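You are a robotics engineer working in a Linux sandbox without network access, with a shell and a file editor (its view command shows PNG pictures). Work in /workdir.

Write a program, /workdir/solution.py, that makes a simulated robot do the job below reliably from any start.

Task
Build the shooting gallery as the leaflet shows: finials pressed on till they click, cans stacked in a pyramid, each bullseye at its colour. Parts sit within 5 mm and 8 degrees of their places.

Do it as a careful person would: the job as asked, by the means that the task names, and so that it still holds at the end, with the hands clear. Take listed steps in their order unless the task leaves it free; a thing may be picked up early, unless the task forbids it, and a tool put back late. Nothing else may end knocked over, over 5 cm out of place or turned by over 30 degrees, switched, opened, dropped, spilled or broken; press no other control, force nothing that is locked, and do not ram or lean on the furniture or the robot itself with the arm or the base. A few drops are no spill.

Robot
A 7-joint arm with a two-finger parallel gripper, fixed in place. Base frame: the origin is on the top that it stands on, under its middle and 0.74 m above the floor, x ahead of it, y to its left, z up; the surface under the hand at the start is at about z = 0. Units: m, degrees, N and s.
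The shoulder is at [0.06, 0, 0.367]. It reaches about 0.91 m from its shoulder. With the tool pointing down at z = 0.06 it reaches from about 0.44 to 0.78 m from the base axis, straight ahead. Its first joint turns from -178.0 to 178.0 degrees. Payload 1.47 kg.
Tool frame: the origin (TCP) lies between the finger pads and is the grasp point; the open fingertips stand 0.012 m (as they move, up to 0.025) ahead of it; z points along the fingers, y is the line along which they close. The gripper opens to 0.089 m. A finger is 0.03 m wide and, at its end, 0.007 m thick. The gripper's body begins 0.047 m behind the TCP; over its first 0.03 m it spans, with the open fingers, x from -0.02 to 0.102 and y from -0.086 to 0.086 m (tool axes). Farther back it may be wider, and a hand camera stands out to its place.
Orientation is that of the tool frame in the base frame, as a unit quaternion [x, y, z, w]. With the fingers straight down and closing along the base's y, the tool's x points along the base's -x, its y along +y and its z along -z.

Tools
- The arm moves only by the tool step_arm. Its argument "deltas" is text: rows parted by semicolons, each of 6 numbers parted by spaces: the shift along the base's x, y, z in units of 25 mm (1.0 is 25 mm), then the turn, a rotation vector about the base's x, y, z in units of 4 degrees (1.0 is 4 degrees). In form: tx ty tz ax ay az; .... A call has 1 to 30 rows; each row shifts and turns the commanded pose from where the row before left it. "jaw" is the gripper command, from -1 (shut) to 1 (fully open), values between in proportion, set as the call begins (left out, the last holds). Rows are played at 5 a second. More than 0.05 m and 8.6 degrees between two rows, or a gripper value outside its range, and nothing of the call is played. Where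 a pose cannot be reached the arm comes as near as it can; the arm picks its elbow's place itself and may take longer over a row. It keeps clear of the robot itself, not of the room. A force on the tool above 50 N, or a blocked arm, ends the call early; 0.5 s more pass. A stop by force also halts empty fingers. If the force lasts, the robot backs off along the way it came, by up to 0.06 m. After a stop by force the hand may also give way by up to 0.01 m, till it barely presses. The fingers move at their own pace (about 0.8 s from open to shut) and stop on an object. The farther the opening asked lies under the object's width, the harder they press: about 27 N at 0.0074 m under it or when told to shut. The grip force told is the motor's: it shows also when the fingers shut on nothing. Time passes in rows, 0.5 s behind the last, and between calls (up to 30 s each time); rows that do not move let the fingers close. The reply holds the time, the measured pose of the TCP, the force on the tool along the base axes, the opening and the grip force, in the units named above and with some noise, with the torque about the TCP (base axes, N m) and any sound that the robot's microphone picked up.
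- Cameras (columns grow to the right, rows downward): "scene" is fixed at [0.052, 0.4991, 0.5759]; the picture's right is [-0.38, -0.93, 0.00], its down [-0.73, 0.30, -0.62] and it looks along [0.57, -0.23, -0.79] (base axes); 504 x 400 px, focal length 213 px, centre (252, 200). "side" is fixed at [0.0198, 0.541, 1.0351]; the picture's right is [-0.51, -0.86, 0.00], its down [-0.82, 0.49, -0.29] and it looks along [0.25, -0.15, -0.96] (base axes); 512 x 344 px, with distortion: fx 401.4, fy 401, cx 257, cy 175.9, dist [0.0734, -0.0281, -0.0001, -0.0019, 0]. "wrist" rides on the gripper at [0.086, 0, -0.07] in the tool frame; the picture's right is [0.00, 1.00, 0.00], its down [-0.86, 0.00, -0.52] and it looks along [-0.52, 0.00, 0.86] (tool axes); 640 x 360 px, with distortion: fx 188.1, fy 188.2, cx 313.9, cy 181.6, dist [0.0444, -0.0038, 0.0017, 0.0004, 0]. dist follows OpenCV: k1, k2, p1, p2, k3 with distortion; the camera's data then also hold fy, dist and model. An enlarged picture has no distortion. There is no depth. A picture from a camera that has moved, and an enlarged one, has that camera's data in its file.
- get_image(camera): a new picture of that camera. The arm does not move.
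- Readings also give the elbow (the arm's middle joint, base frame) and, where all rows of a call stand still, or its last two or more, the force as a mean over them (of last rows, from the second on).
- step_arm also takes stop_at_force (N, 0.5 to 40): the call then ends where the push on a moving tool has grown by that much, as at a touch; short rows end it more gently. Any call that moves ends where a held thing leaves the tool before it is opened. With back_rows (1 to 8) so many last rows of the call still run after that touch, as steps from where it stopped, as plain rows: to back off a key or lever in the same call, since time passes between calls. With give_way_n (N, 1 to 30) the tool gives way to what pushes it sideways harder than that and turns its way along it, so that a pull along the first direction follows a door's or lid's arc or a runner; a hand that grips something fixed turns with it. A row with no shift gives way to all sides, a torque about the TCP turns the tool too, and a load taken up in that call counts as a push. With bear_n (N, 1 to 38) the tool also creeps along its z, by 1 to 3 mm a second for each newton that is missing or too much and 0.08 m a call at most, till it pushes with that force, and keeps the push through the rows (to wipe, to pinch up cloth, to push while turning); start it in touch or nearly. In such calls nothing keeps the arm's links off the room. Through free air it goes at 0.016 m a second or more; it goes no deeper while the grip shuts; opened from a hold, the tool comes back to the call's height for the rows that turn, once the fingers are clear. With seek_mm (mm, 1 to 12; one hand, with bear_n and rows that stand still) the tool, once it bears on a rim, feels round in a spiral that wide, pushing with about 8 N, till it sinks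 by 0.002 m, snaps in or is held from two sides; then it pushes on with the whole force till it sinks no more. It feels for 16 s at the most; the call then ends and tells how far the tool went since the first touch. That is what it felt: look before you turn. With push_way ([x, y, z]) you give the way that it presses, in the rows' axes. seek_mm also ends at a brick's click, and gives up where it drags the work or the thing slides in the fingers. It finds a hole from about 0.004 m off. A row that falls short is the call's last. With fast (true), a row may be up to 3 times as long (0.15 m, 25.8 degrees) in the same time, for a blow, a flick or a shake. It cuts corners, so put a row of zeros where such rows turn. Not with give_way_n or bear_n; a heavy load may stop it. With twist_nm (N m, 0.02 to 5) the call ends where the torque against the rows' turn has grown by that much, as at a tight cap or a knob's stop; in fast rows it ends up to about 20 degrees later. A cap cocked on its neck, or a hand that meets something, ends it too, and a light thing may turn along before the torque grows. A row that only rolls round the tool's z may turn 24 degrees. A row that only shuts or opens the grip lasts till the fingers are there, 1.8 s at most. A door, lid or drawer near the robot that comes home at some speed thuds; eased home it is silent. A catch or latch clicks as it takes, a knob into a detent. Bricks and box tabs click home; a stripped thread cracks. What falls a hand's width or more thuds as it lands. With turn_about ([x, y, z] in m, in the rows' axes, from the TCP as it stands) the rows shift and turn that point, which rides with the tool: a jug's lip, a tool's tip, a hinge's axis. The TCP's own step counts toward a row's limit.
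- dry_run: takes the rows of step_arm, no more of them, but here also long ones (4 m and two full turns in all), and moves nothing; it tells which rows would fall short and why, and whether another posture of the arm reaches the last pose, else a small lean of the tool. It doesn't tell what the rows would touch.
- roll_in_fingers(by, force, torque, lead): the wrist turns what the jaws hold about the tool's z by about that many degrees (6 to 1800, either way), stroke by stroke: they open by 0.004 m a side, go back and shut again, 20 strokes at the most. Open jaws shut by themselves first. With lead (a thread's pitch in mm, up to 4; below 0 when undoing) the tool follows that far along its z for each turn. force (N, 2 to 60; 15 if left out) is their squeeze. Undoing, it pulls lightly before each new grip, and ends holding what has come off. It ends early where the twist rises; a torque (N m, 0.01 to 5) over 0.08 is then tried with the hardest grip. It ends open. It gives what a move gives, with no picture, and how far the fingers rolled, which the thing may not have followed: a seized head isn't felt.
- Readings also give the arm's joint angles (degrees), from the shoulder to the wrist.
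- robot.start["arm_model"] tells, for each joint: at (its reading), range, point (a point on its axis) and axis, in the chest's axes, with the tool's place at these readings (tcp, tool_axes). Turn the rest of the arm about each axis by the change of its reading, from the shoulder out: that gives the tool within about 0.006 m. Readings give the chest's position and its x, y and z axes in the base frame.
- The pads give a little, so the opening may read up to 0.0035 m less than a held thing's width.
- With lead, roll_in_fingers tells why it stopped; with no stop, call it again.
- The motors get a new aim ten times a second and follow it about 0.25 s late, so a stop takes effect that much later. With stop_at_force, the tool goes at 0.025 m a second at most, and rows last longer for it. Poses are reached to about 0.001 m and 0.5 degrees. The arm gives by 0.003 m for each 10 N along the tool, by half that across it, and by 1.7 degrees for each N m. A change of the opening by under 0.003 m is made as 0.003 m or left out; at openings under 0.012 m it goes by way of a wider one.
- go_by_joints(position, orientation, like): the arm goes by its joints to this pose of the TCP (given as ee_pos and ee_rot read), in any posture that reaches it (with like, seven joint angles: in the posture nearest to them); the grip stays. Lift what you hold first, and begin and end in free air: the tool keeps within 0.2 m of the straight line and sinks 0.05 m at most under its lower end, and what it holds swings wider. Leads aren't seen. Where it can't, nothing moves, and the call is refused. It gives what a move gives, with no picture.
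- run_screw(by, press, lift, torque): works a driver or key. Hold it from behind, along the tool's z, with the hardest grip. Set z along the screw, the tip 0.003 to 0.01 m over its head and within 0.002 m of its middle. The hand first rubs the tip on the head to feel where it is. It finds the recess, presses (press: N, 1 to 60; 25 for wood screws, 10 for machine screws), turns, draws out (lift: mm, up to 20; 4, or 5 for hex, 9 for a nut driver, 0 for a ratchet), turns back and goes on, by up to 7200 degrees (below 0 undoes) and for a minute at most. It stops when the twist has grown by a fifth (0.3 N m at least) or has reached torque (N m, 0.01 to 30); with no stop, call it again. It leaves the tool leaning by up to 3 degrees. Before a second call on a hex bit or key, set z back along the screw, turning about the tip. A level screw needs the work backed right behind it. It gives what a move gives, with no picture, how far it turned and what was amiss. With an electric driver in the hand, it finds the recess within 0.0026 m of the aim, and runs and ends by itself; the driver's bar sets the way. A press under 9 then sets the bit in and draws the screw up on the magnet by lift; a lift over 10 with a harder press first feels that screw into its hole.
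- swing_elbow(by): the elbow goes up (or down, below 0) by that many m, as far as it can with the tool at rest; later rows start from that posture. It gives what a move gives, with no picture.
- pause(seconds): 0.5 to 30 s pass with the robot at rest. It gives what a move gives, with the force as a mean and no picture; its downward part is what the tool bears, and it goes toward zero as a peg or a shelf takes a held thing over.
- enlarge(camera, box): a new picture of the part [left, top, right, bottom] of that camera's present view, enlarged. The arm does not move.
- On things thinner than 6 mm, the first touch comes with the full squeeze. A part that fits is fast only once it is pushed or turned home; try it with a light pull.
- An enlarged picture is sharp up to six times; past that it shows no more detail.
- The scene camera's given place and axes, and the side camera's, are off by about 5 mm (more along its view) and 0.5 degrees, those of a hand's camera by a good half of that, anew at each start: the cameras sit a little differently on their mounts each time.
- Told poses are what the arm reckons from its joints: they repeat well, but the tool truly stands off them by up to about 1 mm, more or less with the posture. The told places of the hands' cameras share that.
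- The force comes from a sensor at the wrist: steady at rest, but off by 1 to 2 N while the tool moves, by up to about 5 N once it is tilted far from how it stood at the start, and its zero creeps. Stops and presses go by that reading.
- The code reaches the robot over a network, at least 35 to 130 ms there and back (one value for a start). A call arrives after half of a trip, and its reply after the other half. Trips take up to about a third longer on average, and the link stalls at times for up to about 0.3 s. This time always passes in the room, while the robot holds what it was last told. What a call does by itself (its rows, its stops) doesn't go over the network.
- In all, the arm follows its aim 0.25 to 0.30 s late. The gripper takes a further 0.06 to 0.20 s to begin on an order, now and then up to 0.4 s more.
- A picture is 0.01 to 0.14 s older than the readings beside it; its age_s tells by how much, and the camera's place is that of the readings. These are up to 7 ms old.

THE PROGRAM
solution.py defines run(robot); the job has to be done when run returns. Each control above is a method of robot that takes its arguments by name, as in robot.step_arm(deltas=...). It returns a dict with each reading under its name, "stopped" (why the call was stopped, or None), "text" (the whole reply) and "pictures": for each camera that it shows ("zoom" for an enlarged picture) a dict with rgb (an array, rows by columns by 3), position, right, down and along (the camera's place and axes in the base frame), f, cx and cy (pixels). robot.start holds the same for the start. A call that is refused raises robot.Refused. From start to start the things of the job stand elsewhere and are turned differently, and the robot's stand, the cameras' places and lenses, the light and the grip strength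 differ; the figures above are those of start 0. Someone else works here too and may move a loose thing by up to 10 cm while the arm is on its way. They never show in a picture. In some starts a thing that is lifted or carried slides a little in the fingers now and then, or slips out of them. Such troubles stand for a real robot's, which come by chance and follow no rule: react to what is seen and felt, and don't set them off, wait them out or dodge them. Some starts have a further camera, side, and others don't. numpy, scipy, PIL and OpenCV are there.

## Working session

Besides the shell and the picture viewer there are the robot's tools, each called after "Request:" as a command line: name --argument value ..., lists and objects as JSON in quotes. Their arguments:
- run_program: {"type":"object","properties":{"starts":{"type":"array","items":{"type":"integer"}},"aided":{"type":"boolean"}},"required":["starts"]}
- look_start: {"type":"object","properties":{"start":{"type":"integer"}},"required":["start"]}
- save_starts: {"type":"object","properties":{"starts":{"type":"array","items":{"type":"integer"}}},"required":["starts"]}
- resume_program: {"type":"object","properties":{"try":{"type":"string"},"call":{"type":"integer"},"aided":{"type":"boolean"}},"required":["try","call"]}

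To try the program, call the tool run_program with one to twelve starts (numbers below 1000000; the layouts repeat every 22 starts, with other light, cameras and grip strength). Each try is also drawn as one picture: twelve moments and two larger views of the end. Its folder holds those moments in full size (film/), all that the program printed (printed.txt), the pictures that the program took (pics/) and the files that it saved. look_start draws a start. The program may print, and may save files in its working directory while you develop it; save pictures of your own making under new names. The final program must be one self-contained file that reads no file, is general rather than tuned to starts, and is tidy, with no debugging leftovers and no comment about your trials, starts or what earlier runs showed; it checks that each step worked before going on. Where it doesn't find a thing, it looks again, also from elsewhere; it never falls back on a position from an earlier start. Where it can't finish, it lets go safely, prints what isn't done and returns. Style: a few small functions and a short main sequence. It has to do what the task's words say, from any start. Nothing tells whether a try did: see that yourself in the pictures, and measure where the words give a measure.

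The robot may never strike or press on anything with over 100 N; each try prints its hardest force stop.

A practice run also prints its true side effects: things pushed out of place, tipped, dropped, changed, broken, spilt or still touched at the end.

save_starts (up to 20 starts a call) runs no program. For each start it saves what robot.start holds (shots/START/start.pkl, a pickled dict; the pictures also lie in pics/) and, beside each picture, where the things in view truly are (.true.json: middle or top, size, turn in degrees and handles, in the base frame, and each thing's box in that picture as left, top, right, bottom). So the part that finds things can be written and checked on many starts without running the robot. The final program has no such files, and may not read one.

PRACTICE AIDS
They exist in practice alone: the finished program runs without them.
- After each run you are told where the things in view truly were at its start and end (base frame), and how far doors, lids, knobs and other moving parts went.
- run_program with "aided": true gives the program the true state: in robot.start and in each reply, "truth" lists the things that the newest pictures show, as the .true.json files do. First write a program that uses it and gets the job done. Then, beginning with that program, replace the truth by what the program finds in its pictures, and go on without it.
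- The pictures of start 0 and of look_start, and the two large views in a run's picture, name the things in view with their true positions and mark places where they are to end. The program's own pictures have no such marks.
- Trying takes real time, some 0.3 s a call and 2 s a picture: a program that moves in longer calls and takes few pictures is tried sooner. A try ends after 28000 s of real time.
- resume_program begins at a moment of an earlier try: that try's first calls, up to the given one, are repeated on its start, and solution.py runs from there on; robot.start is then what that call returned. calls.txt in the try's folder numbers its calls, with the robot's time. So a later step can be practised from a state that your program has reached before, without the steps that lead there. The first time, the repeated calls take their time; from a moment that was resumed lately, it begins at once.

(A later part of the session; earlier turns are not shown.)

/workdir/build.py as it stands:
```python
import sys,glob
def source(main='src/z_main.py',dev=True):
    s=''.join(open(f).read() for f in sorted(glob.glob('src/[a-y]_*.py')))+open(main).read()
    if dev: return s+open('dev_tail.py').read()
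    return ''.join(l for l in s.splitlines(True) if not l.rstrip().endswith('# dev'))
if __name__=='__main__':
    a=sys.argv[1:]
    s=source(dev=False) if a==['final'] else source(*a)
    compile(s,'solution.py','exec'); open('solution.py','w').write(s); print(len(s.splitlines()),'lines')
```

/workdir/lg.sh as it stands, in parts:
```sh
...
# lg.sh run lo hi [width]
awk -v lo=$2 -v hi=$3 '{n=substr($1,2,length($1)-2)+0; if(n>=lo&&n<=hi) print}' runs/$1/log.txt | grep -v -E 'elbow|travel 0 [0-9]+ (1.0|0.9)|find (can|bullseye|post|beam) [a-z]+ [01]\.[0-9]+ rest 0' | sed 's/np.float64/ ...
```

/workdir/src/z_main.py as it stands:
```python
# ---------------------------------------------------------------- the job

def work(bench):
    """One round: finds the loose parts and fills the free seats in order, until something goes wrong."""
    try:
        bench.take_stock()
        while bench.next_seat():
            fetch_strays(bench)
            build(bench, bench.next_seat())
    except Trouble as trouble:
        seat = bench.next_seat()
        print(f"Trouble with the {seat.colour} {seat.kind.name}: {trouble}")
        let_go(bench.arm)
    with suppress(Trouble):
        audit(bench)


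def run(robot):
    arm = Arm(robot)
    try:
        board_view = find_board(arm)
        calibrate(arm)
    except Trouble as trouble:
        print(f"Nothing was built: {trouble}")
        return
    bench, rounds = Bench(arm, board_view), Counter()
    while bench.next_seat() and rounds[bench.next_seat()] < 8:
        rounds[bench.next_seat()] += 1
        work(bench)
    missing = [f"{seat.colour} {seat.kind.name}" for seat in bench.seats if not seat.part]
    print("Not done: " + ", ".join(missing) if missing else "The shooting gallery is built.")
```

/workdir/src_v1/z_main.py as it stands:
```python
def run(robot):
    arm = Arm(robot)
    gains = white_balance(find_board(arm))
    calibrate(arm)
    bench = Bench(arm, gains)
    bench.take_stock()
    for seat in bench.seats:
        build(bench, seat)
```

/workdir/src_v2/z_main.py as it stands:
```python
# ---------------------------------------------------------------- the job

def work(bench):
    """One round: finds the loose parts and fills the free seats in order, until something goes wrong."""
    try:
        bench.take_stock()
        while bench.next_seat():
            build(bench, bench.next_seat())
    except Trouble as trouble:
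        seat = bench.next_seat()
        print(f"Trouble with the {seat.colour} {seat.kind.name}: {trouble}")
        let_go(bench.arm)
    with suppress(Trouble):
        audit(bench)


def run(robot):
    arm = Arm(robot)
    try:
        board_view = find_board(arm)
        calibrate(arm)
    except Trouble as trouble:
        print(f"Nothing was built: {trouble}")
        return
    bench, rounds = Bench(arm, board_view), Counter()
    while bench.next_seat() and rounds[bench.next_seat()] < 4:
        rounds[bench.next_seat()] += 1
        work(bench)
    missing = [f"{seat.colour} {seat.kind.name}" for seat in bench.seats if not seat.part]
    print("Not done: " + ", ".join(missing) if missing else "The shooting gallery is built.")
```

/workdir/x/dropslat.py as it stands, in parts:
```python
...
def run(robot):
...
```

Request:
run_program --starts '[15,0,5,2,10,9]'

```text
start 15: the program ran to its end; ended at 1392 s after 861 calls; force stops 0; side effects: none; picture: runs/019_start15/film.png
truly, at the start (base frame, m): grooved post middle [0.605, -0.373, 0.086], turned -180.0 degrees; grooved post middle [0.185, -0.373, 0.086], turned 0.0 degrees; green back slat middle [0.395, -0.36, 0.029], turned 180.0 degrees; teal back slat middle [0.73, -0.263, 0.029], turned -90.0 degrees; blue back slat middle [0.395, -0.4, 0.029], turned 180.0 degrees; red roof beam middle [0.06, -0.263, 0.017], turned -90.0 degrees; yellow bullseye middle [0.67, -0.173, 0.043], turned 180.0 degrees; red bullseye middle [0.598, -0.273, 0.043], turned 180.0 degrees; blue bullseye middle [0.67, -0.273, 0.043], turned 180.0 degrees; green bullseye middle [0.598, -0.173, 0.043], turned 180.0 degrees; orange toy can middle [0.192, -0.298, 0.025], turned 180.0 degrees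; orange toy can middle [0.142, -0.305, 0.025], turned 88.0 degrees; orange toy can middle [0.192, -0.228, 0.025], turned 180.0 degrees; orange toy can middle [0.126, -0.228, 0.025], turned 180.0 degrees; orange toy can middle [0.192, -0.158, 0.025], turned 180.0 degrees; orange toy can middle [0.126, -0.158, 0.025], turned 180.0 degrees
truly, at the end (base frame, m): grooved post middle [0.515, -0.292, 0.089], turned -180.0 degrees; grooved post middle [0.275, -0.292, 0.089], turned 0.0 degrees; green back slat middle [0.396, -0.293, 0.047], turned -180.0 degrees; teal back slat middle [0.547, -0.224, 0.031], turned -19.0 degrees; blue back slat middle [0.395, -0.4, 0.029], turned -180.0 degrees; red roof beam middle [0.06, -0.263, 0.017], turned -90.0 degrees; yellow bullseye middle [0.67, -0.173, 0.043], turned -180.0 degrees; red bullseye middle [0.598, -0.276, 0.043], turned 180.0 degrees; blue bullseye middle [0.67, -0.273, 0.043], turned -180.0 degrees; green bullseye middle [0.598, -0.173, 0.043], turned -180.0 degrees; orange toy can middle [0.192, -0.298, 0.025], turned -180.0 degrees; orange toy can middle [0.142, -0.305, 0.025], turned 88.0 degrees; orange toy can middle [0.192, -0.228, 0.025], turned -180.0 degrees; orange toy can middle [0.126, -0.228, 0.025], turned -180.0 degrees; orange toy can middle [0.192, -0.158, 0.025], turned -180.0 degrees; orange toy can middle [0.126, -0.158, 0.025], turned -180.0 degrees
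[159] Trouble: test drop slat [-118.   40.  173.   -0.    0.  -33.]
[159] Trouble with the teal slat: test
[259] Trouble with the teal slat: none was found
[345] Trouble with the teal slat: none was found
[430] Trouble with the teal slat: none was found
[515] Trouble with the teal slat: none was found
[601] Trouble with the teal slat: none was found
[687] Trouble with the teal slat: none was found
[773] Trouble with the teal slat: none was found
[860] Trouble with the teal slat: none was found
[861] Not done: teal slat, blue slat, red beam
calls 861 pictures 333 real s 921

start 0: the program ran to its end; ended at 1534 s after 946 calls; force stops 0; side effects: none; picture: runs/019_start0/film.png
truly, at the start (base frame, m): grooved post middle [0.423, 0.605, 0.086], turned -90.0 degrees; grooved post middle [0.423, 0.185, 0.086], turned 90.0 degrees; green back slat middle [0.41, 0.395, 0.029], turned -90.0 degrees; teal back slat middle [0.313, 0.73, 0.029], turned 0.0 degrees; blue back slat middle [0.45, 0.395, 0.029], turned -90.0 degrees; red roof beam middle [0.313, 0.06, 0.017], turned 0.0 degrees; yellow bullseye middle [0.223, 0.67, 0.043], turned -90.0 degrees; red bullseye middle [0.323, 0.598, 0.043], turned -90.0 degrees; blue bullseye middle [0.323, 0.67, 0.043], turned -90.0 degrees; green bullseye middle [0.223, 0.598, 0.043], turned -90.0 degrees; orange toy can middle [0.334, 0.203, 0.025], turned -13.0 degrees; orange toy can middle [0.342, 0.104, 0.025], turned -89.0 degrees; orange toy can middle [0.258, 0.217, 0.025], turned 163.0 degrees; orange toy can middle [0.278, 0.126, 0.025], turned -90.0 degrees; orange toy can middle [0.208, 0.192, 0.025], turned -90.0 degrees; orange toy can middle [0.208, 0.126, 0.025], turned -90.0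 degrees
truly, at the end (base frame, m): grooved post middle [0.342, 0.515, 0.089], turned -89.0 degrees; grooved post middle [0.342, 0.275, 0.089], turned 90.0 degrees; green back slat middle [0.342, 0.395, 0.047], turned -90.0 degrees; teal back slat middle [0.346, 0.766, 0.003], turned -1.0 degrees; blue back slat middle [0.45, 0.395, 0.029], turned -90.0 degrees; red roof beam middle [0.313, 0.06, 0.017], turned 0.0 degrees; yellow bullseye middle [0.223, 0.67, 0.043], turned -90.0 degrees; red bullseye middle [0.323, 0.598, 0.043], turned -90.0 degrees; blue bullseye middle [0.323, 0.67, 0.043], turned -90.0 degrees; green bullseye middle [0.223, 0.598, 0.043], turned -90.0 degrees; orange toy can middle [0.334, 0.203, 0.025], turned -13.0 degrees; orange toy can middle [0.342, 0.104, 0.025], turned -89.0 degrees; orange toy can middle [0.258, 0.217, 0.025], turned 163.0 degrees; orange toy can middle [0.278, 0.126, 0.025], turned -90.0 degrees; orange toy can middle [0.208, 0.192, 0.025], turned -90.0 degrees; orange toy can middle [0.208, 0.126, 0.025], turned -90.0 degrees
[161] Trouble: test drop slat [-334.   74.   19.   -8.    7.  -90.]
[161] Trouble with the teal slat: test
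[212] Trouble with the teal slat: the arm was stopped in row 11: the held thing left the tool
[329] Trouble with the teal slat: none was found
[431] Trouble with the teal slat: none was found
[534] Trouble with the teal slat: none was found
[638] Trouble with the teal slat: none was found
[739] Trouble with the teal slat: none was found
[842] Trouble with the teal slat: none was found
[945] Trouble with the teal slat: none was found
[946] Not done: teal slat, blue slat, red beam
calls 946 pictures 358 real s 927

start 5: the program ran to its end; ended at 1757 s after 1004 calls; force stops 0; side effects: none; picture: runs/019_start5/film.png
truly, at the start (base frame, m): grooved post middle [0.366, 0.232, 0.086], turned -45.0 degrees; grooved post middle [0.663, -0.065, 0.086], turned 135.0 degrees; green back slat middle [0.506, 0.074, 0.029], turned -45.0 degrees; teal back slat middle [0.2, 0.243, 0.029], turned 45.0 degrees; blue back slat middle [0.534, 0.103, 0.029], turned -45.0 degrees; red roof beam middle [0.674, -0.231, 0.017], turned 45.0 degrees; yellow bullseye middle [0.179, 0.136, 0.043], turned -45.0 degrees; red bullseye middle [0.301, 0.156, 0.043], turned -45.0 degrees; blue bullseye middle [0.25, 0.207, 0.043], turned -45.0 degrees; green bullseye middle [0.23, 0.086, 0.043], turned -45.0 degrees; orange toy can middle [0.605, -0.113, 0.025], turned -45.0 degrees; orange toy can middle [0.68, -0.163, 0.025], turned -4.0 degrees; orange toy can middle [0.556, -0.163, 0.025], turned -45.0 degrees; orange toy can middle [0.618, -0.209, 0.025], turned 122.0 degrees; orange toy can middle [0.506, -0.212, 0.025], turned -45.0 degrees; orange toy can middle [0.553, -0.259, 0.025], turned -45.0 degrees
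truly, at the end (base frame, m): grooved post middle [0.373, 0.111, 0.089], turned -45.0 degrees; grooved post middle [0.542, -0.059, 0.089], turned 135.0 degrees; green back slat middle [0.457, 0.026, 0.047], turned -45.0 degrees; teal back slat middle [0.45, 0.068, 0.057], turned -5.0 degrees; blue back slat middle [0.534, 0.103, 0.029], turned -45.0 degrees; red roof beam middle [0.674, -0.231, 0.017], turned 45.0 degrees; yellow bullseye middle [0.179, 0.136, 0.043], turned -45.0 degrees; red bullseye middle [0.301, 0.156, 0.043], turned -45.0 degrees; blue bullseye middle [0.25, 0.207, 0.043], turned -45.0 degrees; green bullseye middle [0.23, 0.086, 0.043], turned -45.0 degrees; orange toy can middle [0.605, -0.113, 0.025], turned -45.0 degrees; orange toy can middle [0.68, -0.163, 0.025], turned -4.0 degrees; orange toy can middle [0.556, -0.163, 0.025], turned -45.0 degrees; orange toy can middle [0.618, -0.209, 0.025], turned 122.0 degrees; orange toy can middle [0.506, -0.212, 0.025], turned -45.0 degrees; orange toy can middle [0.553, -0.259, 0.025], turned -45.0 degrees
[75] Trouble with the wood post: the arm was stopped in row 8: the held thing left the tool
[132] Trouble with the wood post: the arm was stopped in row 7: the held thing left the tool
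[269] Trouble: test drop slat [-58.  56. 174.   0.  -0.  15.]
[269] Trouble with the teal slat: test
[380] Trouble with the teal slat: none was found
[472] Trouble with the teal slat: none was found
[561] Trouble with the teal slat: none was found
[649] Trouble with the teal slat: none was found
[738] Trouble with the teal slat: none was found
[826] Trouble with the teal slat: none was found
[915] Trouble with the teal slat: none was found
[1003] Trouble with the teal slat: none was found
[1004] Not done: teal slat, blue slat, red beam
calls 1004 pictures 351 real s 1062

start 2: the program ran to its end; ended at 804 s after 442 calls; force stops 0; side effects: none; picture: runs/019_start2/film.png
truly, at the start (base frame, m): grooved post middle [0.505, -0.423, 0.086], turned -180.0 degrees; grooved post middle [0.085, -0.423, 0.086], turned 0.0 degrees; green back slat middle [0.295, -0.41, 0.029], turned 180.0 degrees; teal back slat middle [0.63, -0.313, 0.029], turned -90.0 degrees; blue back slat middle [0.295, -0.45, 0.029], turned 180.0 degrees; red roof beam middle [-0.04, -0.313, 0.017], turned -90.0 degrees; yellow bullseye middle [0.57, -0.223, 0.043], turned 180.0 degrees; red bullseye middle [0.498, -0.323, 0.043], turned 180.0 degrees; blue bullseye middle [0.57, -0.323, 0.043], turned 180.0 degrees; green bullseye middle [0.498, -0.223, 0.043], turned 180.0 degrees; orange toy can middle [0.143, -0.4, 0.025], turned -147.0 degrees; orange toy can middle [0.031, -0.319, 0.025], turned -101.0 degrees; orange toy can middle [0.092, -0.278, 0.025], turned 180.0 degrees; orange toy can middle [0.026, -0.278, 0.025], turned 180.0 degrees; orange toy can middle [0.092, -0.208, 0.025], turned 180.0 degrees; orange toy can middle [0.026, -0.208, 0.025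], turned 180.0 degrees
truly, at the end (base frame, m): grooved post middle [0.415, -0.342, 0.089], turned -180.0 degrees; grooved post middle [0.175, -0.342, 0.089], turned 0.0 degrees; green back slat middle [0.296, -0.342, 0.047], turned 180.0 degrees; teal back slat middle [0.296, -0.342, 0.083], turned 0.0 degrees; blue back slat middle [0.296, -0.342, 0.119], turned 180.0 degrees; red roof beam middle [0.295, -0.343, 0.145], turned 0.0 degrees; yellow bullseye middle [0.57, -0.22, 0.043], turned 180.0 degrees; red bullseye middle [0.498, -0.323, 0.043], turned 180.0 degrees; blue bullseye middle [0.567, -0.32, 0.043], turned -179.0 degrees; green bullseye middle [0.498, -0.223, 0.043], turned 180.0 degrees; orange toy can middle [0.143, -0.4, 0.025], turned -147.0 degrees; orange toy can middle [0.031, -0.319, 0.025], turned -101.0 degrees; orange toy can middle [0.092, -0.278, 0.025], turned 180.0 degrees; orange toy can middle [0.026, -0.278, 0.025], turned 180.0 degrees; orange toy can middle [0.092, -0.208, 0.025], turned 180.0 degrees; orange toy can middle [0.026, -0.208, 0.025], turned 180.0 degrees
[163] Trouble: test drop slat [-285.   24.  173.   -0.   -0.  -77.]
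[163] Trouble with the teal slat: test
[250] Trouble with the teal slat: the fingers did not get round it
[442] The shooting gallery is built.
calls 442 pictures 128 real s 492

start 10: the program ran to its end; ended at 1385 s after 788 calls; force stops 0; side effects: none; picture: runs/019_start10/film.png
truly, at the start (base frame, m): grooved post middle [0.555, -0.423, 0.086], turned -180.0 degrees; grooved post middle [0.135, -0.423, 0.086], turned 0.0 degrees; green back slat middle [0.345, -0.41, 0.029], turned 180.0 degrees; teal back slat middle [0.68, -0.313, 0.029], turned -90.0 degrees; blue back slat middle [0.345, -0.45, 0.029], turned 180.0 degrees; red roof beam middle [0.01, -0.313, 0.017], turned -90.0 degrees; yellow bullseye middle [0.62, -0.223, 0.043], turned 180.0 degrees; red bullseye middle [0.548, -0.323, 0.043], turned 180.0 degrees; blue bullseye middle [0.62, -0.323, 0.043], turned 180.0 degrees; green bullseye middle [0.548, -0.223, 0.043], turned 180.0 degrees; orange toy can middle [0.143, -0.335, 0.025], turned 102.0 degrees; orange toy can middle [0.076, -0.348, 0.025], turned 180.0 degrees; orange toy can middle [0.142, -0.278, 0.025], turned 180.0 degrees; orange toy can middle [0.084, -0.286, 0.025], turned -131.0 degrees; orange toy can middle [0.142, -0.208, 0.025], turned 180.0 degrees; orange toy can middle [0.076, -0.208, 0.025], turned 180.0 degrees
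truly, at the end (base frame, m): grooved post middle [0.465, -0.342, 0.089], turned 180.0 degrees; grooved post middle [0.225, -0.341, 0.089], turned 0.0 degrees; green back slat middle [0.344, -0.386, 0.025], turned -180.0 degrees; teal back slat middle [0.68, -0.313, 0.029], turned -90.0 degrees; blue back slat middle [0.345, -0.45, 0.029], turned 180.0 degrees; red roof beam middle [0.01, -0.313, 0.017], turned -90.0 degrees; yellow bullseye middle [0.62, -0.223, 0.043], turned 180.0 degrees; red bullseye middle [0.548, -0.323, 0.043], turned 180.0 degrees; blue bullseye middle [0.62, -0.323, 0.043], turned 180.0 degrees; green bullseye middle [0.548, -0.223, 0.043], turned 180.0 degrees; orange toy can middle [0.143, -0.335, 0.025], turned 102.0 degrees; orange toy can middle [0.076, -0.348, 0.025], turned 180.0 degrees; orange toy can middle [0.142, -0.278, 0.025], turned 180.0 degrees; orange toy can middle [0.084, -0.286, 0.025], turned -131.0 degrees; orange toy can middle [0.142, -0.208, 0.025], turned 180.0 degrees; orange toy can middle [0.076, -0.208, 0.025], turned 180.0 degrees
[131] Trouble: test drop slat [  0.  81. 173.   0.  -0.   0.]
[131] Trouble with the green slat: test
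[225] Trouble with the green slat: none was found
[305] Trouble with the green slat: none was found
[384] Trouble with the green slat: none was found
[465] Trouble with the green slat: none was found
[546] Trouble with the green slat: none was found
[626] Trouble with the green slat: none was found
[706] Trouble with the green slat: none was found
[787] Trouble with the green slat: none was found
[788] Not done: green slat, teal slat, blue slat, red beam
calls 788 pictures 312 real s 935

start 9: the program ran to its end; ended at 727 s after 432 calls; force stops 0; side effects: none; picture: runs/019_start9/film.png
truly, at the start (base frame, m): grooved post middle [0.366, 0.232, 0.086], turned -45.0 degrees; grooved post middle [0.663, -0.065, 0.086], turned 135.0 degrees; green back slat middle [0.506, 0.074, 0.029], turned -45.0 degrees; teal back slat middle [0.2, 0.243, 0.029], turned 45.0 degrees; blue back slat middle [0.534, 0.103, 0.029], turned -45.0 degrees; red roof beam middle [0.674, -0.231, 0.017], turned 45.0 degrees; yellow bullseye middle [0.179, 0.136, 0.043], turned -45.0 degrees; red bullseye middle [0.301, 0.156, 0.043], turned -45.0 degrees; blue bullseye middle [0.25, 0.207, 0.043], turned -45.0 degrees; green bullseye middle [0.23, 0.086, 0.043], turned -45.0 degrees; orange toy can middle [0.615, -0.117, 0.025], turned -101.0 degrees; orange toy can middle [0.65, -0.175, 0.025], turned -82.0 degrees; orange toy can middle [0.556, -0.163, 0.025], turned -45.0 degrees; orange toy can middle [0.602, -0.209, 0.025], turned -45.0 degrees; orange toy can middle [0.506, -0.212, 0.025], turned -45.0 degrees; orange toy can middle [0.553, -0.259, 0.025], turned -45.0 degrees
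truly, at the end (base frame, m): grooved post middle [0.372, 0.111, 0.089], turned -45.0 degrees; grooved post middle [0.542, -0.059, 0.089], turned 135.0 degrees; green back slat middle [0.458, 0.025, 0.047], turned -45.0 degrees; teal back slat middle [0.458, 0.026, 0.083], turned -45.0 degrees; blue back slat middle [0.458, 0.026, 0.119], turned -45.0 degrees; red roof beam middle [0.458, 0.026, 0.145], turned -45.0 degrees; yellow bullseye middle [0.179, 0.136, 0.043], turned -45.0 degrees; red bullseye middle [0.301, 0.156, 0.043], turned -45.0 degrees; blue bullseye middle [0.25, 0.207, 0.043], turned -45.0 degrees; green bullseye middle [0.23, 0.086, 0.043], turned -45.0 degrees; orange toy can middle [0.615, -0.117, 0.025], turned -101.0 degrees; orange toy can middle [0.65, -0.175, 0.025], turned -82.0 degrees; orange toy can middle [0.556, -0.163, 0.025], turned -45.0 degrees; orange toy can middle [0.602, -0.209, 0.025], turned -45.0 degrees; orange toy can middle [0.506, -0.212, 0.025], turned -45.0 degrees; orange toy can middle [0.553, -0.259, 0.025], turned -45.0 degrees
[165] Trouble: test drop slat [-281.   73.  173.    0.   -0.   75.]
[165] Trouble with the teal slat: test
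[360] Trouble with the red beam: it is not where it should be
[432] The shooting gallery is built.
calls 432 pictures 112 real s 435
```

```bash
cd /workdir; grep -H "left the tool" runs/*/log.txt | grep Trouble | sed 's/runs\///; s/\/log.txt//; s/Trouble with the//; s/the arm was stopped//; s/: the held thing left the tool//'; echo; grep -H "slipped" runs/*/log.txt | cut -c1-120; ls runs | wc -l
```

```text
011_start5:<run_path>.Trouble: : stopped in row 19; the commanded pose is now the measured one
013_start4:[255]  white finial:  in row 3
017_start13:[322]  white finial:  in row 19
017_start13:[512]  white finial:  in row 6
017_start3:[448]  orange can:  in row 12
018_start14:[490]  yellow bullseye:  in row 11
018_start14:[663]  blue bullseye:  in row 26
018_start15:[152]  teal slat:  in row 8
019_start0:[212]  teal slat:  in row 11
019_start5:[75]  wood post:  in row 8
019_start5:[132]  wood post:  in row 7

66
```

```bash
cd /workdir; cat dv.py; cat t17.py; cat pk.py; ls runs/019_start15 | grep -v '^o' | head -30; ls runs/019_start15/film
```

```text
import build,pickle,glob,time,sys,json
exec(build.source("x/empty.py",dev=True).split("# ---------------------------------------------------------------- dev wrapper")[0])
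from pk import mont
np.set_printoptions(precision=2,suppress=True,linewidth=170)
def survey_of(d):
    V,k,m=pickle.load(open(d if d.endswith('.pkl') else d+'/survey.pkl','rb'))
    return [View(p,c,h,[s.put(h) for s in (*finger_solids(89),box((-20,27),span(89),(70,165)))]) for p,c,h in V],k,m
def draw(v,shapes,pose,im=None):
    im=v.picture['rgb'].copy() if im is None else im
    for m in gather([v],shapes,pose,0.8):
        s,ok=nearest_edges(m)
        for u,a,o in zip(m.pixels,s,ok): cv2.circle(im,tuple(np.rint(u).astype(int).tolist()),1,(0,255,0) if o and abs(a)<2.5*np.hypot(.12*m.scale,.5) else (255,0,255),-1)
    return im
SV=sorted(glob.glob('runs/00[78]*'))
import os
def load(d):
    start,log=pickle.load(open(d+'/calls.pkl','rb'))
    files=[f for f in sorted(glob.glob(d+'/pics/*.png')) if not os.path.basename(f).startswith('000_')]
    return start,log,files
class Refused(Exception): pass
class Replay:
    Refused=Refused
    def __init__(s,d): s.start,s.log,s.files=load(d); s.i=0; s.k=0
    def __getattr__(s,name):
        def call(**k):
            n,kw,r=s.log[s.i]; s.i+=1
            assert n==name,(s.i,n,name)
            if r.get('pictures'):
                r=dict(r,pictures={c:dict(p) for c,p in r['pictures'].items()})
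                for c,p in r['pictures'].items(): p['rgb']=np.ascontiguousarray(cv2.imread(s.files[s.k])[...,::-1]); s.k+=1
            return r
        return call
class Run:
    def __init__(s,d):
        s.d=d; s.start,s.log,s.files=load(d); _,k,m=pickle.load(open(d+'/survey.pkl','rb'))
        s.arm=Arm(type('R',(),{'start':s.start})); s.arm.kit,s.arm.mount=k,m
        s.pic={}; i=0
        for n,(name,kw,r) in enumerate(s.log,1):
            for c in (r.get('pictures') or {}): s.pic[n]=s.files[i]; i+=1
    def hand(s,n):
        s.arm.reading=next(r for _,_,r in s.log[n-1::-1] if 'ee_pos' in r and r['ee_pos'] is not None); return s.arm.hand
    def view(s,n):
        s.hand(n); p=dict(list(s.log[n-1][2]['pictures'].values())[0]); p['rgb']=np.ascontiguousarray(cv2.imread(s.pic[n])[...,::-1])
        return s.arm.wrist_view(p)
from dv import *
V,k,m=survey_of(sys.argv[1]); grid=level_grid(span(600),(-420,400),0,1.0)
acc=np.zeros(grid.shape); w=np.zeros(grid.shape[:2])
for v in V:
    px=v.project(grid).astype(np.float32); ok=v.sees(grid); d=v.camera[:3,3]-grid
    q=ok*(d[...,2]/norm(d,axis=-1))**12*v.picture['f']**2
    im=cv2.remap(v.picture['rgb'],px[...,0],px[...,1],cv2.INTER_LINEAR); b=q>w; acc[b]=im[b]; w[b]=q[b]
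cv2.imwrite('v/a.png',acc[::-1,:,::-1].astype(np.uint8))
import pickle,sys,glob,cv2,numpy as np
def L(n,d=None):
    d=d or sorted(glob.glob('/workdir/runs/*'))[-1]
    return pickle.load(open(f'{d}/{n}.pkl','rb'))
def mont(ims,out,cols=3,names=None):
    h=max(i.shape[0] for i in ims); w=max(i.shape[1] for i in ims)
    ims=[np.ascontiguousarray(np.pad(i,((0,h-i.shape[0]),(0,w-i.shape[1]),(0,0)))) for i in ims]
    if names:
        for i,n in zip(ims,names): cv2.putText(i,str(n),(4,16),0,0.55,(255,0,255),2)
    while len(ims)%cols: ims.append(ims[0]*0)
    cv2.imwrite(out,np.vstack([np.hstack(ims[i:i+cols]) for i in range(0,len(ims),cols)])[...,::-1])
if __name__=='__main__':
    mont([L(n)['rgb'] for n in sys.argv[2:]],'/workdir/v/a.png',int(sys.argv[1]),sys.argv[2:])
calls.pkl
calls.txt
film
film.png
log.txt
pics
printed.txt
s0231.pkl
s0331.pkl
s0416.pkl
s0501.pkl
s0587.pkl
s0672.pkl
s0759.pkl
s0846.pkl
solution.py
survey.pkl
00_0s.png
01_30s.png
02_97s.png
03_150s.png
04_212s.png
05_298s.png
06_464s.png
07_677s.png
08_890s.png
09_1047s.png
10_1242s.png
11_1392s.png
```

```bash
cd /workdir; python3 - <<'E'
import subprocess,cv2,numpy as np
ims=[]
for s in (15,0,5,10):
    subprocess.run(['python3','t17.py',f'runs/019_start{s}'])
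    im=cv2.imread('v/a.png')[100:620,150:1050]; cv2.putText(im,str(s),(5,25),0,0.9,(255,0,255),2); ims.append(im)
cv2.imwrite('v/a.png',np.vstack([np.hstack(ims[:2]),np.hstack(ims[2:])]))
E
```

```text
(no output)
```

View /workdir/v/a.png

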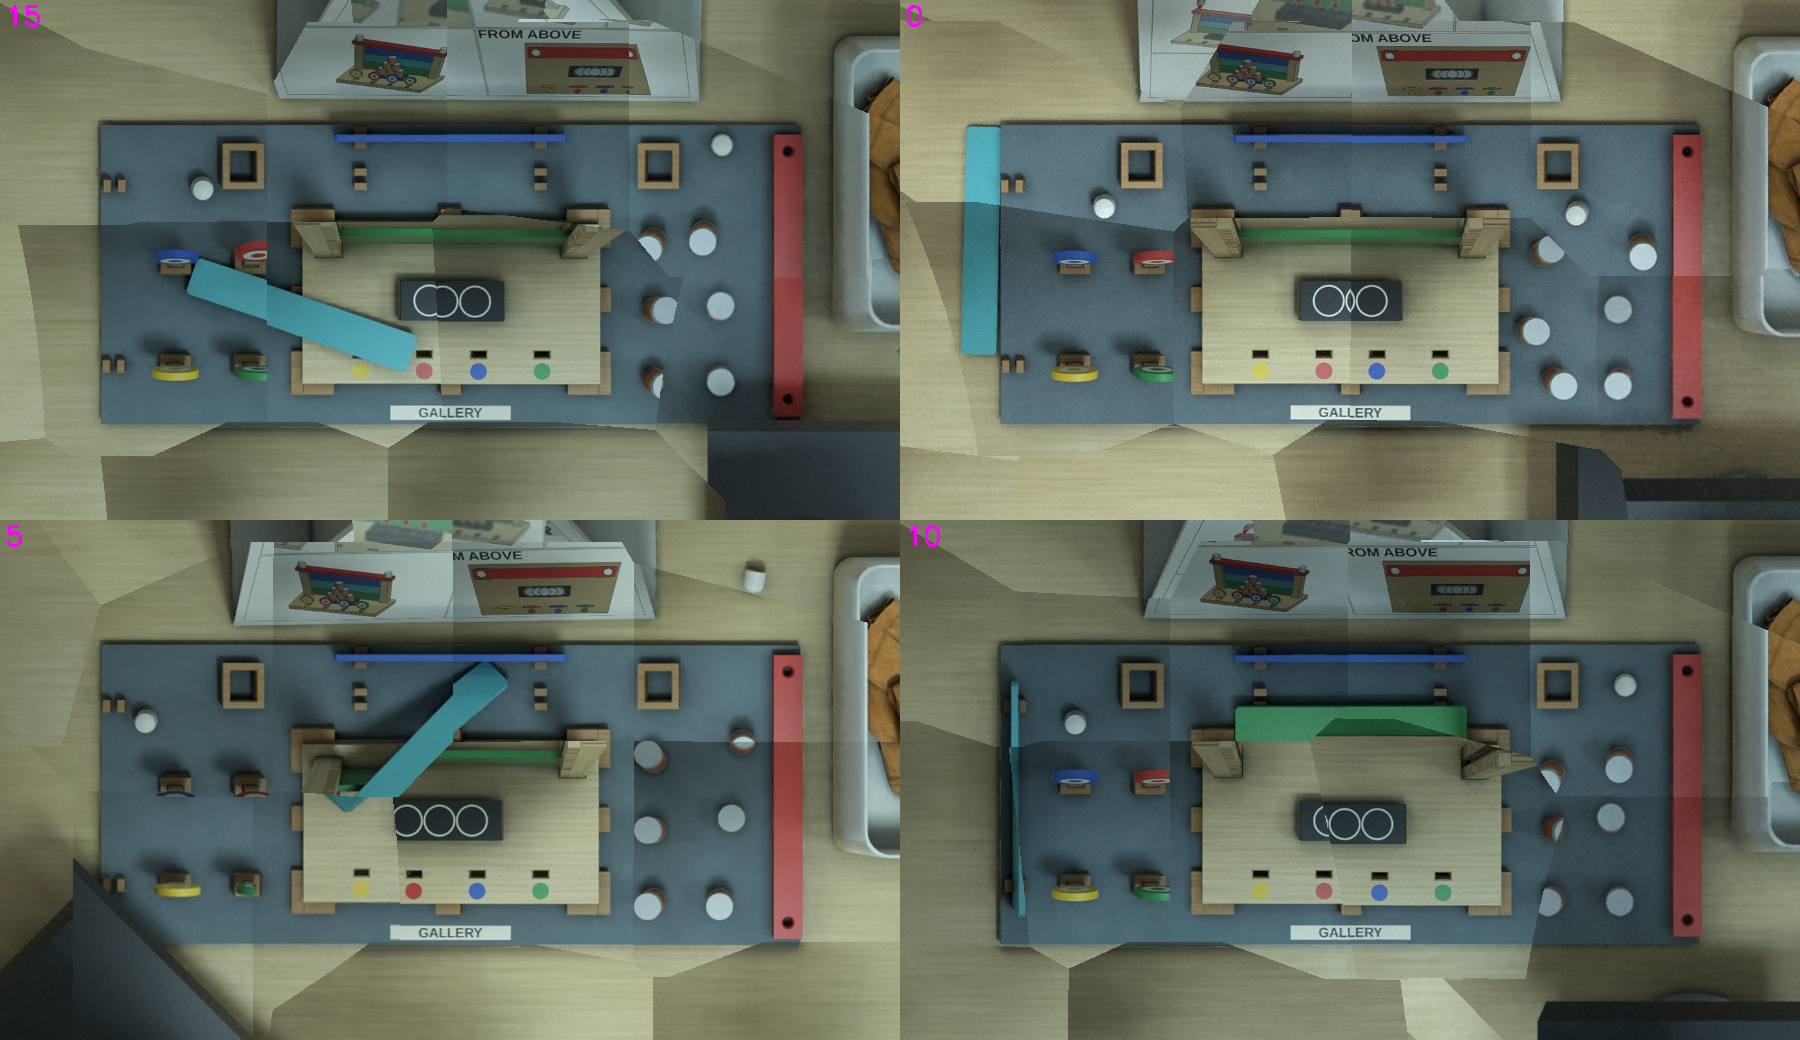

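```bash
cd /workdir; python3 build.py; df -h /workdir | tail -1; du -sh runs
```

```text
1693 lines
/dev/vda        252G  5.3G   76G   7% /
3.8G	runs
```

Request:
run_program --starts '[22,23,24,25,26,27,28,29]'

```text
start 22: the program ran to its end; ended at 1089 s after 569 calls; force stops 0; side effects: none; picture: runs/020_start22/film.png
truly, at the start (base frame, m): grooved post middle [0.423, 0.605, 0.086], turned -90.0 degrees; grooved post middle [0.423, 0.185, 0.086], turned 90.0 degrees; green back slat middle [0.41, 0.395, 0.029], turned -90.0 degrees; teal back slat middle [0.313, 0.73, 0.029], turned 0.0 degrees; blue back slat middle [0.45, 0.395, 0.029], turned -90.0 degrees; red roof beam middle [0.313, 0.06, 0.017], turned 0.0 degrees; yellow bullseye middle [0.223, 0.67, 0.043], turned -90.0 degrees; red bullseye middle [0.323, 0.598, 0.043], turned -90.0 degrees; blue bullseye middle [0.323, 0.67, 0.043], turned -90.0 degrees; green bullseye middle [0.223, 0.598, 0.043], turned -90.0 degrees; orange toy can middle [0.334, 0.203, 0.025], turned -13.0 degrees; orange toy can middle [0.342, 0.104, 0.025], turned -89.0 degrees; orange toy can middle [0.258, 0.217, 0.025], turned 163.0 degrees; orange toy can middle [0.278, 0.126, 0.025], turned -90.0 degrees; orange toy can middle [0.208, 0.192, 0.025], turned -90.0 degrees; orange toy can middle [0.208, 0.126, 0.025], turned -90.0 degrees
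truly, at the end (base frame, m): grooved post middle [0.342, 0.515, 0.089], turned -90.0 degrees; grooved post middle [0.342, 0.275, 0.089], turned 90.0 degrees; green back slat middle [0.342, 0.395, 0.047], turned -90.0 degrees; teal back slat middle [0.342, 0.395, 0.083], turned 90.0 degrees; blue back slat middle [0.342, 0.396, 0.119], turned -90.0 degrees; red roof beam middle [0.342, 0.396, 0.145], turned 90.0 degrees; yellow bullseye middle [0.236, 0.486, 0.046], turned -90.0 degrees; red bullseye middle [0.235, 0.426, 0.046], turned -90.0 degrees; blue bullseye middle [0.236, 0.365, 0.046], turned -90.0 degrees; green bullseye middle [0.236, 0.305, 0.046], turned -90.0 degrees; orange toy can middle [0.286, 0.396, 0.061], turned 137.0 degrees; orange toy can middle [0.285, 0.395, 0.117], turned -109.0 degrees; orange toy can middle [0.287, 0.366, 0.061], turned -127.0 degrees; orange toy can middle [0.287, 0.381, 0.089], turned 59.0 degrees; orange toy can middle [0.286, 0.424, 0.061], turned 40.0 degrees; orange toy can middle [0.286, 0.409, 0.089], turned 0.0 degrees
[569] The shooting gallery is built.
calls 569 pictures 96 real s 661

start 23: the program ran to its end; ended at 1191 s after 643 calls; force stops 0; side effects: none; picture: runs/020_start23/film.png
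truly, at the start (base frame, m): grooved post middle [0.605, -0.373, 0.086], turned -180.0 degrees; grooved post middle [0.185, -0.373, 0.086], turned 0.0 degrees; green back slat middle [0.395, -0.36, 0.029], turned 180.0 degrees; teal back slat middle [0.73, -0.263, 0.029], turned -90.0 degrees; blue back slat middle [0.395, -0.4, 0.029], turned 180.0 degrees; red roof beam middle [0.06, -0.263, 0.017], turned -90.0 degrees; yellow bullseye middle [0.67, -0.173, 0.043], turned 180.0 degrees; red bullseye middle [0.598, -0.273, 0.043], turned 180.0 degrees; blue bullseye middle [0.67, -0.273, 0.043], turned 180.0 degrees; green bullseye middle [0.598, -0.173, 0.043], turned 180.0 degrees; orange toy can middle [0.219, -0.304, 0.025], turned 104.0 degrees; orange toy can middle [0.144, -0.311, 0.025], turned -109.0 degrees; orange toy can middle [0.192, -0.228, 0.025], turned 180.0 degrees; orange toy can middle [0.126, -0.228, 0.025], turned 180.0 degrees; orange toy can middle [0.192, -0.158, 0.025], turned 180.0 degrees; orange toy can middle [0.126, -0.158, 0.025], turned 180.0 degrees
truly, at the end (base frame, m): grooved post middle [0.515, -0.292, 0.089], turned -180.0 degrees; grooved post middle [0.275, -0.292, 0.089], turned 0.0 degrees; green back slat middle [0.395, -0.292, 0.047], turned 180.0 degrees; teal back slat middle [0.394, -0.292, 0.083], turned 0.0 degrees; blue back slat middle [0.395, -0.292, 0.119], turned -180.0 degrees; red roof beam middle [0.395, -0.292, 0.145], turned 0.0 degrees; yellow bullseye middle [0.485, -0.186, 0.046], turned -180.0 degrees; red bullseye middle [0.425, -0.186, 0.046], turned 180.0 degrees; blue bullseye middle [0.365, -0.186, 0.046], turned 180.0 degrees; green bullseye middle [0.305, -0.186, 0.046], turned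 179.0 degrees; orange toy can middle [0.365, -0.237, 0.061], turned -26.0 degrees; orange toy can middle [0.38, -0.235, 0.089], turned -129.0 degrees; orange toy can middle [0.395, -0.237, 0.061], turned -30.0 degrees; orange toy can middle [0.41, -0.237, 0.089], turned -80.0 degrees; orange toy can middle [0.424, -0.236, 0.061], turned -170.0 degrees; orange toy can middle [0.395, -0.235, 0.117], turned 159.0 degrees
[206] Trouble with the red beam: it is not where it should be
[643] The shooting gallery is built.
calls 643 pictures 116 real s 755

start 24: the program ran to its end; ended at 1240 s after 641 calls; force stops 0; side effects: none; picture: runs/020_start24/film.png
truly, at the start (base frame, m): grooved post middle [0.505, -0.423, 0.086], turned -180.0 degrees; grooved post middle [0.085, -0.423, 0.086], turned 0.0 degrees; green back slat middle [0.295, -0.41, 0.029], turned 180.0 degrees; teal back slat middle [0.63, -0.313, 0.029], turned -90.0 degrees; blue back slat middle [0.295, -0.45, 0.029], turned 180.0 degrees; red roof beam middle [-0.04, -0.313, 0.017], turned -90.0 degrees; yellow bullseye middle [0.57, -0.223, 0.043], turned 180.0 degrees; red bullseye middle [0.498, -0.323, 0.043], turned 180.0 degrees; blue bullseye middle [0.57, -0.323, 0.043], turned 180.0 degrees; green bullseye middle [0.498, -0.223, 0.043], turned 180.0 degrees; orange toy can middle [0.143, -0.4, 0.025], turned -147.0 degrees; orange toy can middle [0.031, -0.319, 0.025], turned -101.0 degrees; orange toy can middle [0.092, -0.278, 0.025], turned 180.0 degrees; orange toy can middle [0.026, -0.278, 0.025], turned 180.0 degrees; orange toy can middle [0.092, -0.208, 0.025], turned 180.0 degrees; orange toy can middle [0.026, -0.208, 0.025], turned 180.0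 degrees
truly, at the end (base frame, m): grooved post middle [0.415, -0.342, 0.089], turned -180.0 degrees; grooved post middle [0.175, -0.342, 0.089], turned 0.0 degrees; green back slat middle [0.295, -0.342, 0.047], turned -180.0 degrees; teal back slat middle [0.295, -0.342, 0.083], turned 0.0 degrees; blue back slat middle [0.295, -0.342, 0.119], turned -180.0 degrees; red roof beam middle [0.294, -0.342, 0.145], turned 0.0 degrees; yellow bullseye middle [0.385, -0.235, 0.046], turned -180.0 degrees; red bullseye middle [0.325, -0.235, 0.046], turned -180.0 degrees; blue bullseye middle [0.264, -0.235, 0.046], turned -1.0 degrees; green bullseye middle [0.205, -0.236, 0.046], turned -180.0 degrees; orange toy can middle [0.266, -0.286, 0.061], turned 3.0 degrees; orange toy can middle [0.28, -0.285, 0.089], turned -112.0 degrees; orange toy can middle [0.294, -0.286, 0.061], turned -30.0 degrees; orange toy can middle [0.309, -0.286, 0.089], turned -39.0 degrees; orange toy can middle [0.322, -0.285, 0.061], turned -50.0 degrees; orange toy can middle [0.294, -0.285, 0.117], turned -170.0 degrees
[210] Trouble with the red beam: it is not where it should be
[641] The shooting gallery is built.
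calls 641 pictures 116 real s 763

start 25: the program ran to its end; ended at 1155 s after 590 calls; force stops 0; side effects: none; picture: runs/020_start25/film.png
truly, at the start (base frame, m): grooved post middle [0.605, -0.423, 0.086], turned -180.0 degrees; grooved post middle [0.185, -0.423, 0.086], turned 0.0 degrees; green back slat middle [0.395, -0.41, 0.029], turned 180.0 degrees; teal back slat middle [0.73, -0.313, 0.029], turned -90.0 degrees; blue back slat middle [0.395, -0.45, 0.029], turned 180.0 degrees; red roof beam middle [0.06, -0.313, 0.017], turned -90.0 degrees; yellow bullseye middle [0.67, -0.223, 0.043], turned 180.0 degrees; red bullseye middle [0.598, -0.323, 0.043], turned 180.0 degrees; blue bullseye middle [0.67, -0.323, 0.043], turned 180.0 degrees; green bullseye middle [0.598, -0.223, 0.043], turned 180.0 degrees; orange toy can middle [0.186, -0.334, 0.025], turned 135.0 degrees; orange toy can middle [0.123, -0.372, 0.025], turned 180.0 degrees; orange toy can middle [0.192, -0.278, 0.025], turned 180.0 degrees; orange toy can middle [0.126, -0.278, 0.025], turned 180.0 degrees; orange toy can middle [0.192, -0.208, 0.025], turned 180.0 degrees; orange toy can middle [0.126, -0.208, 0.025], turned 180.0 degrees
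truly, at the end (base frame, m): grooved post middle [0.515, -0.342, 0.089], turned -180.0 degrees; grooved post middle [0.275, -0.342, 0.089], turned 0.0 degrees; green back slat middle [0.394, -0.342, 0.047], turned -180.0 degrees; teal back slat middle [0.395, -0.342, 0.083], turned 0.0 degrees; blue back slat middle [0.395, -0.342, 0.119], turned -180.0 degrees; red roof beam middle [0.396, -0.342, 0.145], turned 0.0 degrees; yellow bullseye middle [0.485, -0.236, 0.046], turned 178.0 degrees; red bullseye middle [0.425, -0.236, 0.046], turned 179.0 degrees; blue bullseye middle [0.365, -0.236, 0.046], turned 180.0 degrees; green bullseye middle [0.305, -0.236, 0.046], turned 179.0 degrees; orange toy can middle [0.395, -0.287, 0.061], turned -95.0 degrees; orange toy can middle [0.395, -0.286, 0.117], turned 170.0 degrees; orange toy can middle [0.366, -0.286, 0.061], turned -130.0 degrees; orange toy can middle [0.381, -0.286, 0.089], turned 100.0 degrees; orange toy can middle [0.424, -0.286, 0.061], turned -50.0 degrees; orange toy can middle [0.409, -0.286, 0.089], turned -80.0 degrees
[590] The shooting gallery is built.
calls 590 pictures 98 real s 673

start 26: the program ran to its end; ended at 1188 s after 645 calls; force stops 0; side effects: none; picture: runs/020_start26/film.png
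truly, at the start (base frame, m): grooved post middle [0.605, -0.373, 0.086], turned -180.0 degrees; grooved post middle [0.185, -0.373, 0.086], turned 0.0 degrees; green back slat middle [0.395, -0.36, 0.029], turned 180.0 degrees; teal back slat middle [0.73, -0.263, 0.029], turned -90.0 degrees; blue back slat middle [0.395, -0.4, 0.029], turned 180.0 degrees; red roof beam middle [0.06, -0.263, 0.017], turned -90.0 degrees; yellow bullseye middle [0.67, -0.173, 0.043], turned 180.0 degrees; red bullseye middle [0.598, -0.273, 0.043], turned 180.0 degrees; blue bullseye middle [0.67, -0.273, 0.043], turned 180.0 degrees; green bullseye middle [0.598, -0.173, 0.043], turned 180.0 degrees; orange toy can middle [0.18, -0.318, 0.025], turned 58.0 degrees; orange toy can middle [0.121, -0.348, 0.025], turned -93.0 degrees; orange toy can middle [0.192, -0.228, 0.025], turned 180.0 degrees; orange toy can middle [0.126, -0.228, 0.025], turned 180.0 degrees; orange toy can middle [0.192, -0.158, 0.025], turned 180.0 degrees; orange toy can middle [0.126, -0.158, 0.025], turned 180.0 degrees
truly, at the end (base frame, m): grooved post middle [0.516, -0.293, 0.089], turned 180.0 degrees; grooved post middle [0.276, -0.292, 0.089], turned 0.0 degrees; green back slat middle [0.396, -0.292, 0.047], turned -180.0 degrees; teal back slat middle [0.395, -0.292, 0.083], turned 0.0 degrees; blue back slat middle [0.396, -0.292, 0.119], turned -180.0 degrees; red roof beam middle [0.396, -0.292, 0.145], turned 0.0 degrees; yellow bullseye middle [0.486, -0.186, 0.046], turned -180.0 degrees; red bullseye middle [0.426, -0.186, 0.046], turned -180.0 degrees; blue bullseye middle [0.366, -0.187, 0.046], turned -179.0 degrees; green bullseye middle [0.306, -0.186, 0.046], turned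 -180.0 degrees; orange toy can middle [0.425, -0.236, 0.061], turned -171.0 degrees; orange toy can middle [0.396, -0.237, 0.117], turned -103.0 degrees; orange toy can middle [0.367, -0.237, 0.061], turned -20.0 degrees; orange toy can middle [0.381, -0.238, 0.089], turned -40.0 degrees; orange toy can middle [0.396, -0.237, 0.061], turned -40.0 degrees; orange toy can middle [0.41, -0.238, 0.089], turned -61.0 degrees
[645] The shooting gallery is built.
calls 645 pictures 102 real s 713

start 27: the program ran to its end; ended at 1517 s after 770 calls; force stops 0; side effects: none; picture: runs/020_start27/film.png
truly, at the start (base frame, m): grooved post middle [0.366, 0.232, 0.086], turned -45.0 degrees; grooved post middle [0.663, -0.065, 0.086], turned 135.0 degrees; green back slat middle [0.506, 0.074, 0.029], turned -45.0 degrees; teal back slat middle [0.2, 0.243, 0.029], turned 45.0 degrees; blue back slat middle [0.534, 0.103, 0.029], turned -45.0 degrees; red roof beam middle [0.674, -0.231, 0.017], turned 45.0 degrees; yellow bullseye middle [0.179, 0.136, 0.043], turned -45.0 degrees; red bullseye middle [0.301, 0.156, 0.043], turned -45.0 degrees; blue bullseye middle [0.25, 0.207, 0.043], turned -45.0 degrees; green bullseye middle [0.23, 0.086, 0.043], turned -45.0 degrees; orange toy can middle [0.605, -0.113, 0.025], turned -45.0 degrees; orange toy can middle [0.68, -0.163, 0.025], turned -4.0 degrees; orange toy can middle [0.556, -0.163, 0.025], turned -45.0 degrees; orange toy can middle [0.618, -0.209, 0.025], turned 122.0 degrees; orange toy can middle [0.506, -0.212, 0.025], turned -45.0 degrees; orange toy can middle [0.553, -0.259, 0.025], turned -45.0 degrees
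truly, at the end (base frame, m): grooved post middle [0.372, 0.111, 0.089], turned -45.0 degrees; grooved post middle [0.542, -0.059, 0.089], turned 135.0 degrees; green back slat middle [0.458, 0.026, 0.047], turned -45.0 degrees; teal back slat middle [0.457, 0.027, 0.083], turned -45.0 degrees; blue back slat middle [0.458, 0.025, 0.119], turned -45.0 degrees; red roof beam middle [0.457, 0.026, 0.145], turned -45.0 degrees; yellow bullseye middle [0.318, 0.015, 0.046], turned 135.0 degrees; red bullseye middle [0.361, -0.028, 0.046], turned -46.0 degrees; blue bullseye middle [0.403, -0.07, 0.046], turned -45.0 degrees; green bullseye middle [0.446, -0.113, 0.046], turned -45.0 degrees; orange toy can middle [0.418, -0.013, 0.061], turned -35.0 degrees; orange toy can middle [0.418, -0.013, 0.117], turned 56.0 degrees; orange toy can middle [0.397, 0.007, 0.061], turned 15.0 degrees; orange toy can middle [0.429, -0.024, 0.089], turned 153.0 degrees; orange toy can middle [0.438, -0.034, 0.061], turned -155.0 degrees; orange toy can middle [0.408, -0.003, 0.089], turned 25.0 degrees
[646] Trouble with the blue bullseye: the arm was stopped in row 1: the held thing left the tool
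[770] The shooting gallery is built.
calls 770 pictures 149 real s 899

start 28: the program ran to its end; ended at 1317 s after 688 calls; force stops 0; side effects: none; picture: runs/020_start28/film.png
truly, at the start (base frame, m): grooved post middle [0.605, -0.423, 0.086], turned -180.0 degrees; grooved post middle [0.185, -0.423, 0.086], turned 0.0 degrees; green back slat middle [0.395, -0.41, 0.029], turned 180.0 degrees; teal back slat middle [0.73, -0.313, 0.029], turned -90.0 degrees; blue back slat middle [0.395, -0.45, 0.029], turned 180.0 degrees; red roof beam middle [0.06, -0.313, 0.017], turned -90.0 degrees; yellow bullseye middle [0.67, -0.223, 0.043], turned 180.0 degrees; red bullseye middle [0.598, -0.323, 0.043], turned 180.0 degrees; blue bullseye middle [0.67, -0.323, 0.043], turned 180.0 degrees; green bullseye middle [0.598, -0.223, 0.043], turned 180.0 degrees; orange toy can middle [0.217, -0.329, 0.025], turned 101.0 degrees; orange toy can middle [0.114, -0.34, 0.025], turned -3.0 degrees; orange toy can middle [0.192, -0.278, 0.025], turned 180.0 degrees; orange toy can middle [0.126, -0.278, 0.025], turned 180.0 degrees; orange toy can middle [0.192, -0.208, 0.025], turned 180.0 degrees; orange toy can middle [0.126, -0.208, 0.025], turned 180.0 degrees
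truly, at the end (base frame, m): grooved post middle [0.515, -0.342, 0.089], turned -180.0 degrees; grooved post middle [0.275, -0.342, 0.089], turned 0.0 degrees; green back slat middle [0.396, -0.342, 0.047], turned 180.0 degrees; teal back slat middle [0.395, -0.342, 0.083], turned 0.0 degrees; blue back slat middle [0.395, -0.342, 0.119], turned -180.0 degrees; red roof beam middle [0.396, -0.343, 0.145], turned 0.0 degrees; yellow bullseye middle [0.485, -0.236, 0.046], turned -180.0 degrees; red bullseye middle [0.425, -0.237, 0.046], turned -180.0 degrees; blue bullseye middle [0.365, -0.237, 0.046], turned -179.0 degrees; green bullseye middle [0.305, -0.236, 0.046], turned -179.0 degrees; orange toy can middle [0.366, -0.288, 0.061], turned -39.0 degrees; orange toy can middle [0.395, -0.285, 0.117], turned -12.0 degrees; orange toy can middle [0.395, -0.287, 0.061], turned -30.0 degrees; orange toy can middle [0.38, -0.286, 0.089], turned 100.0 degrees; orange toy can middle [0.424, -0.286, 0.061], turned -50.0 degrees; orange toy can middle [0.41, -0.286, 0.089], turned -80.0 degrees
[212] Trouble with the red beam: the fingers did not get round it
[688] The shooting gallery is built.
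calls 688 pictures 136 real s 854

start 29: the program ran to its end; ended at 1097 s after 602 calls; force stops 0; side effects: none; picture: runs/020_start29/film.png
truly, at the start (base frame, m): grooved post middle [0.655, -0.373, 0.086], turned -180.0 degrees; grooved post middle [0.235, -0.373, 0.086], turned 0.0 degrees; green back slat middle [0.445, -0.36, 0.029], turned 180.0 degrees; teal back slat middle [0.78, -0.263, 0.029], turned -90.0 degrees; blue back slat middle [0.445, -0.4, 0.029], turned 180.0 degrees; red roof beam middle [0.11, -0.263, 0.017], turned -90.0 degrees; yellow bullseye middle [0.72, -0.173, 0.043], turned 180.0 degrees; red bullseye middle [0.648, -0.273, 0.043], turned 180.0 degrees; blue bullseye middle [0.72, -0.273, 0.043], turned 180.0 degrees; green bullseye middle [0.648, -0.173, 0.043], turned 180.0 degrees; orange toy can middle [0.242, -0.298, 0.025], turned 180.0 degrees; orange toy can middle [0.188, -0.313, 0.025], turned 92.0 degrees; orange toy can middle [0.242, -0.228, 0.025], turned 180.0 degrees; orange toy can middle [0.171, -0.254, 0.025], turned -136.0 degrees; orange toy can middle [0.242, -0.158, 0.025], turned 180.0 degrees; orange toy can middle [0.176, -0.158, 0.025], turned 180.0 degrees
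truly, at the end (base frame, m): grooved post middle [0.565, -0.292, 0.089], turned -180.0 degrees; grooved post middle [0.325, -0.292, 0.089], turned 0.0 degrees; green back slat middle [0.445, -0.292, 0.047], turned 180.0 degrees; teal back slat middle [0.445, -0.292, 0.083], turned 0.0 degrees; blue back slat middle [0.446, -0.292, 0.119], turned 180.0 degrees; red roof beam middle [0.445, -0.292, 0.145], turned 0.0 degrees; yellow bullseye middle [0.535, -0.187, 0.046], turned -179.0 degrees; red bullseye middle [0.475, -0.186, 0.046], turned 180.0 degrees; blue bullseye middle [0.415, -0.187, 0.046], turned 180.0 degrees; green bullseye middle [0.355, -0.186, 0.046], turned 180.0 degrees; orange toy can middle [0.445, -0.236, 0.061], turned 10.0 degrees; orange toy can middle [0.43, -0.235, 0.089], turned 72.0 degrees; orange toy can middle [0.416, -0.236, 0.061], turned -20.0 degrees; orange toy can middle [0.459, -0.236, 0.089], turned -36.0 degrees; orange toy can middle [0.474, -0.236, 0.061], turned -170.0 degrees; orange toy can middle [0.445, -0.235, 0.117], turned 141.0 degrees
[602] The shooting gallery is built.
calls 602 pictures 97 real s 672
```

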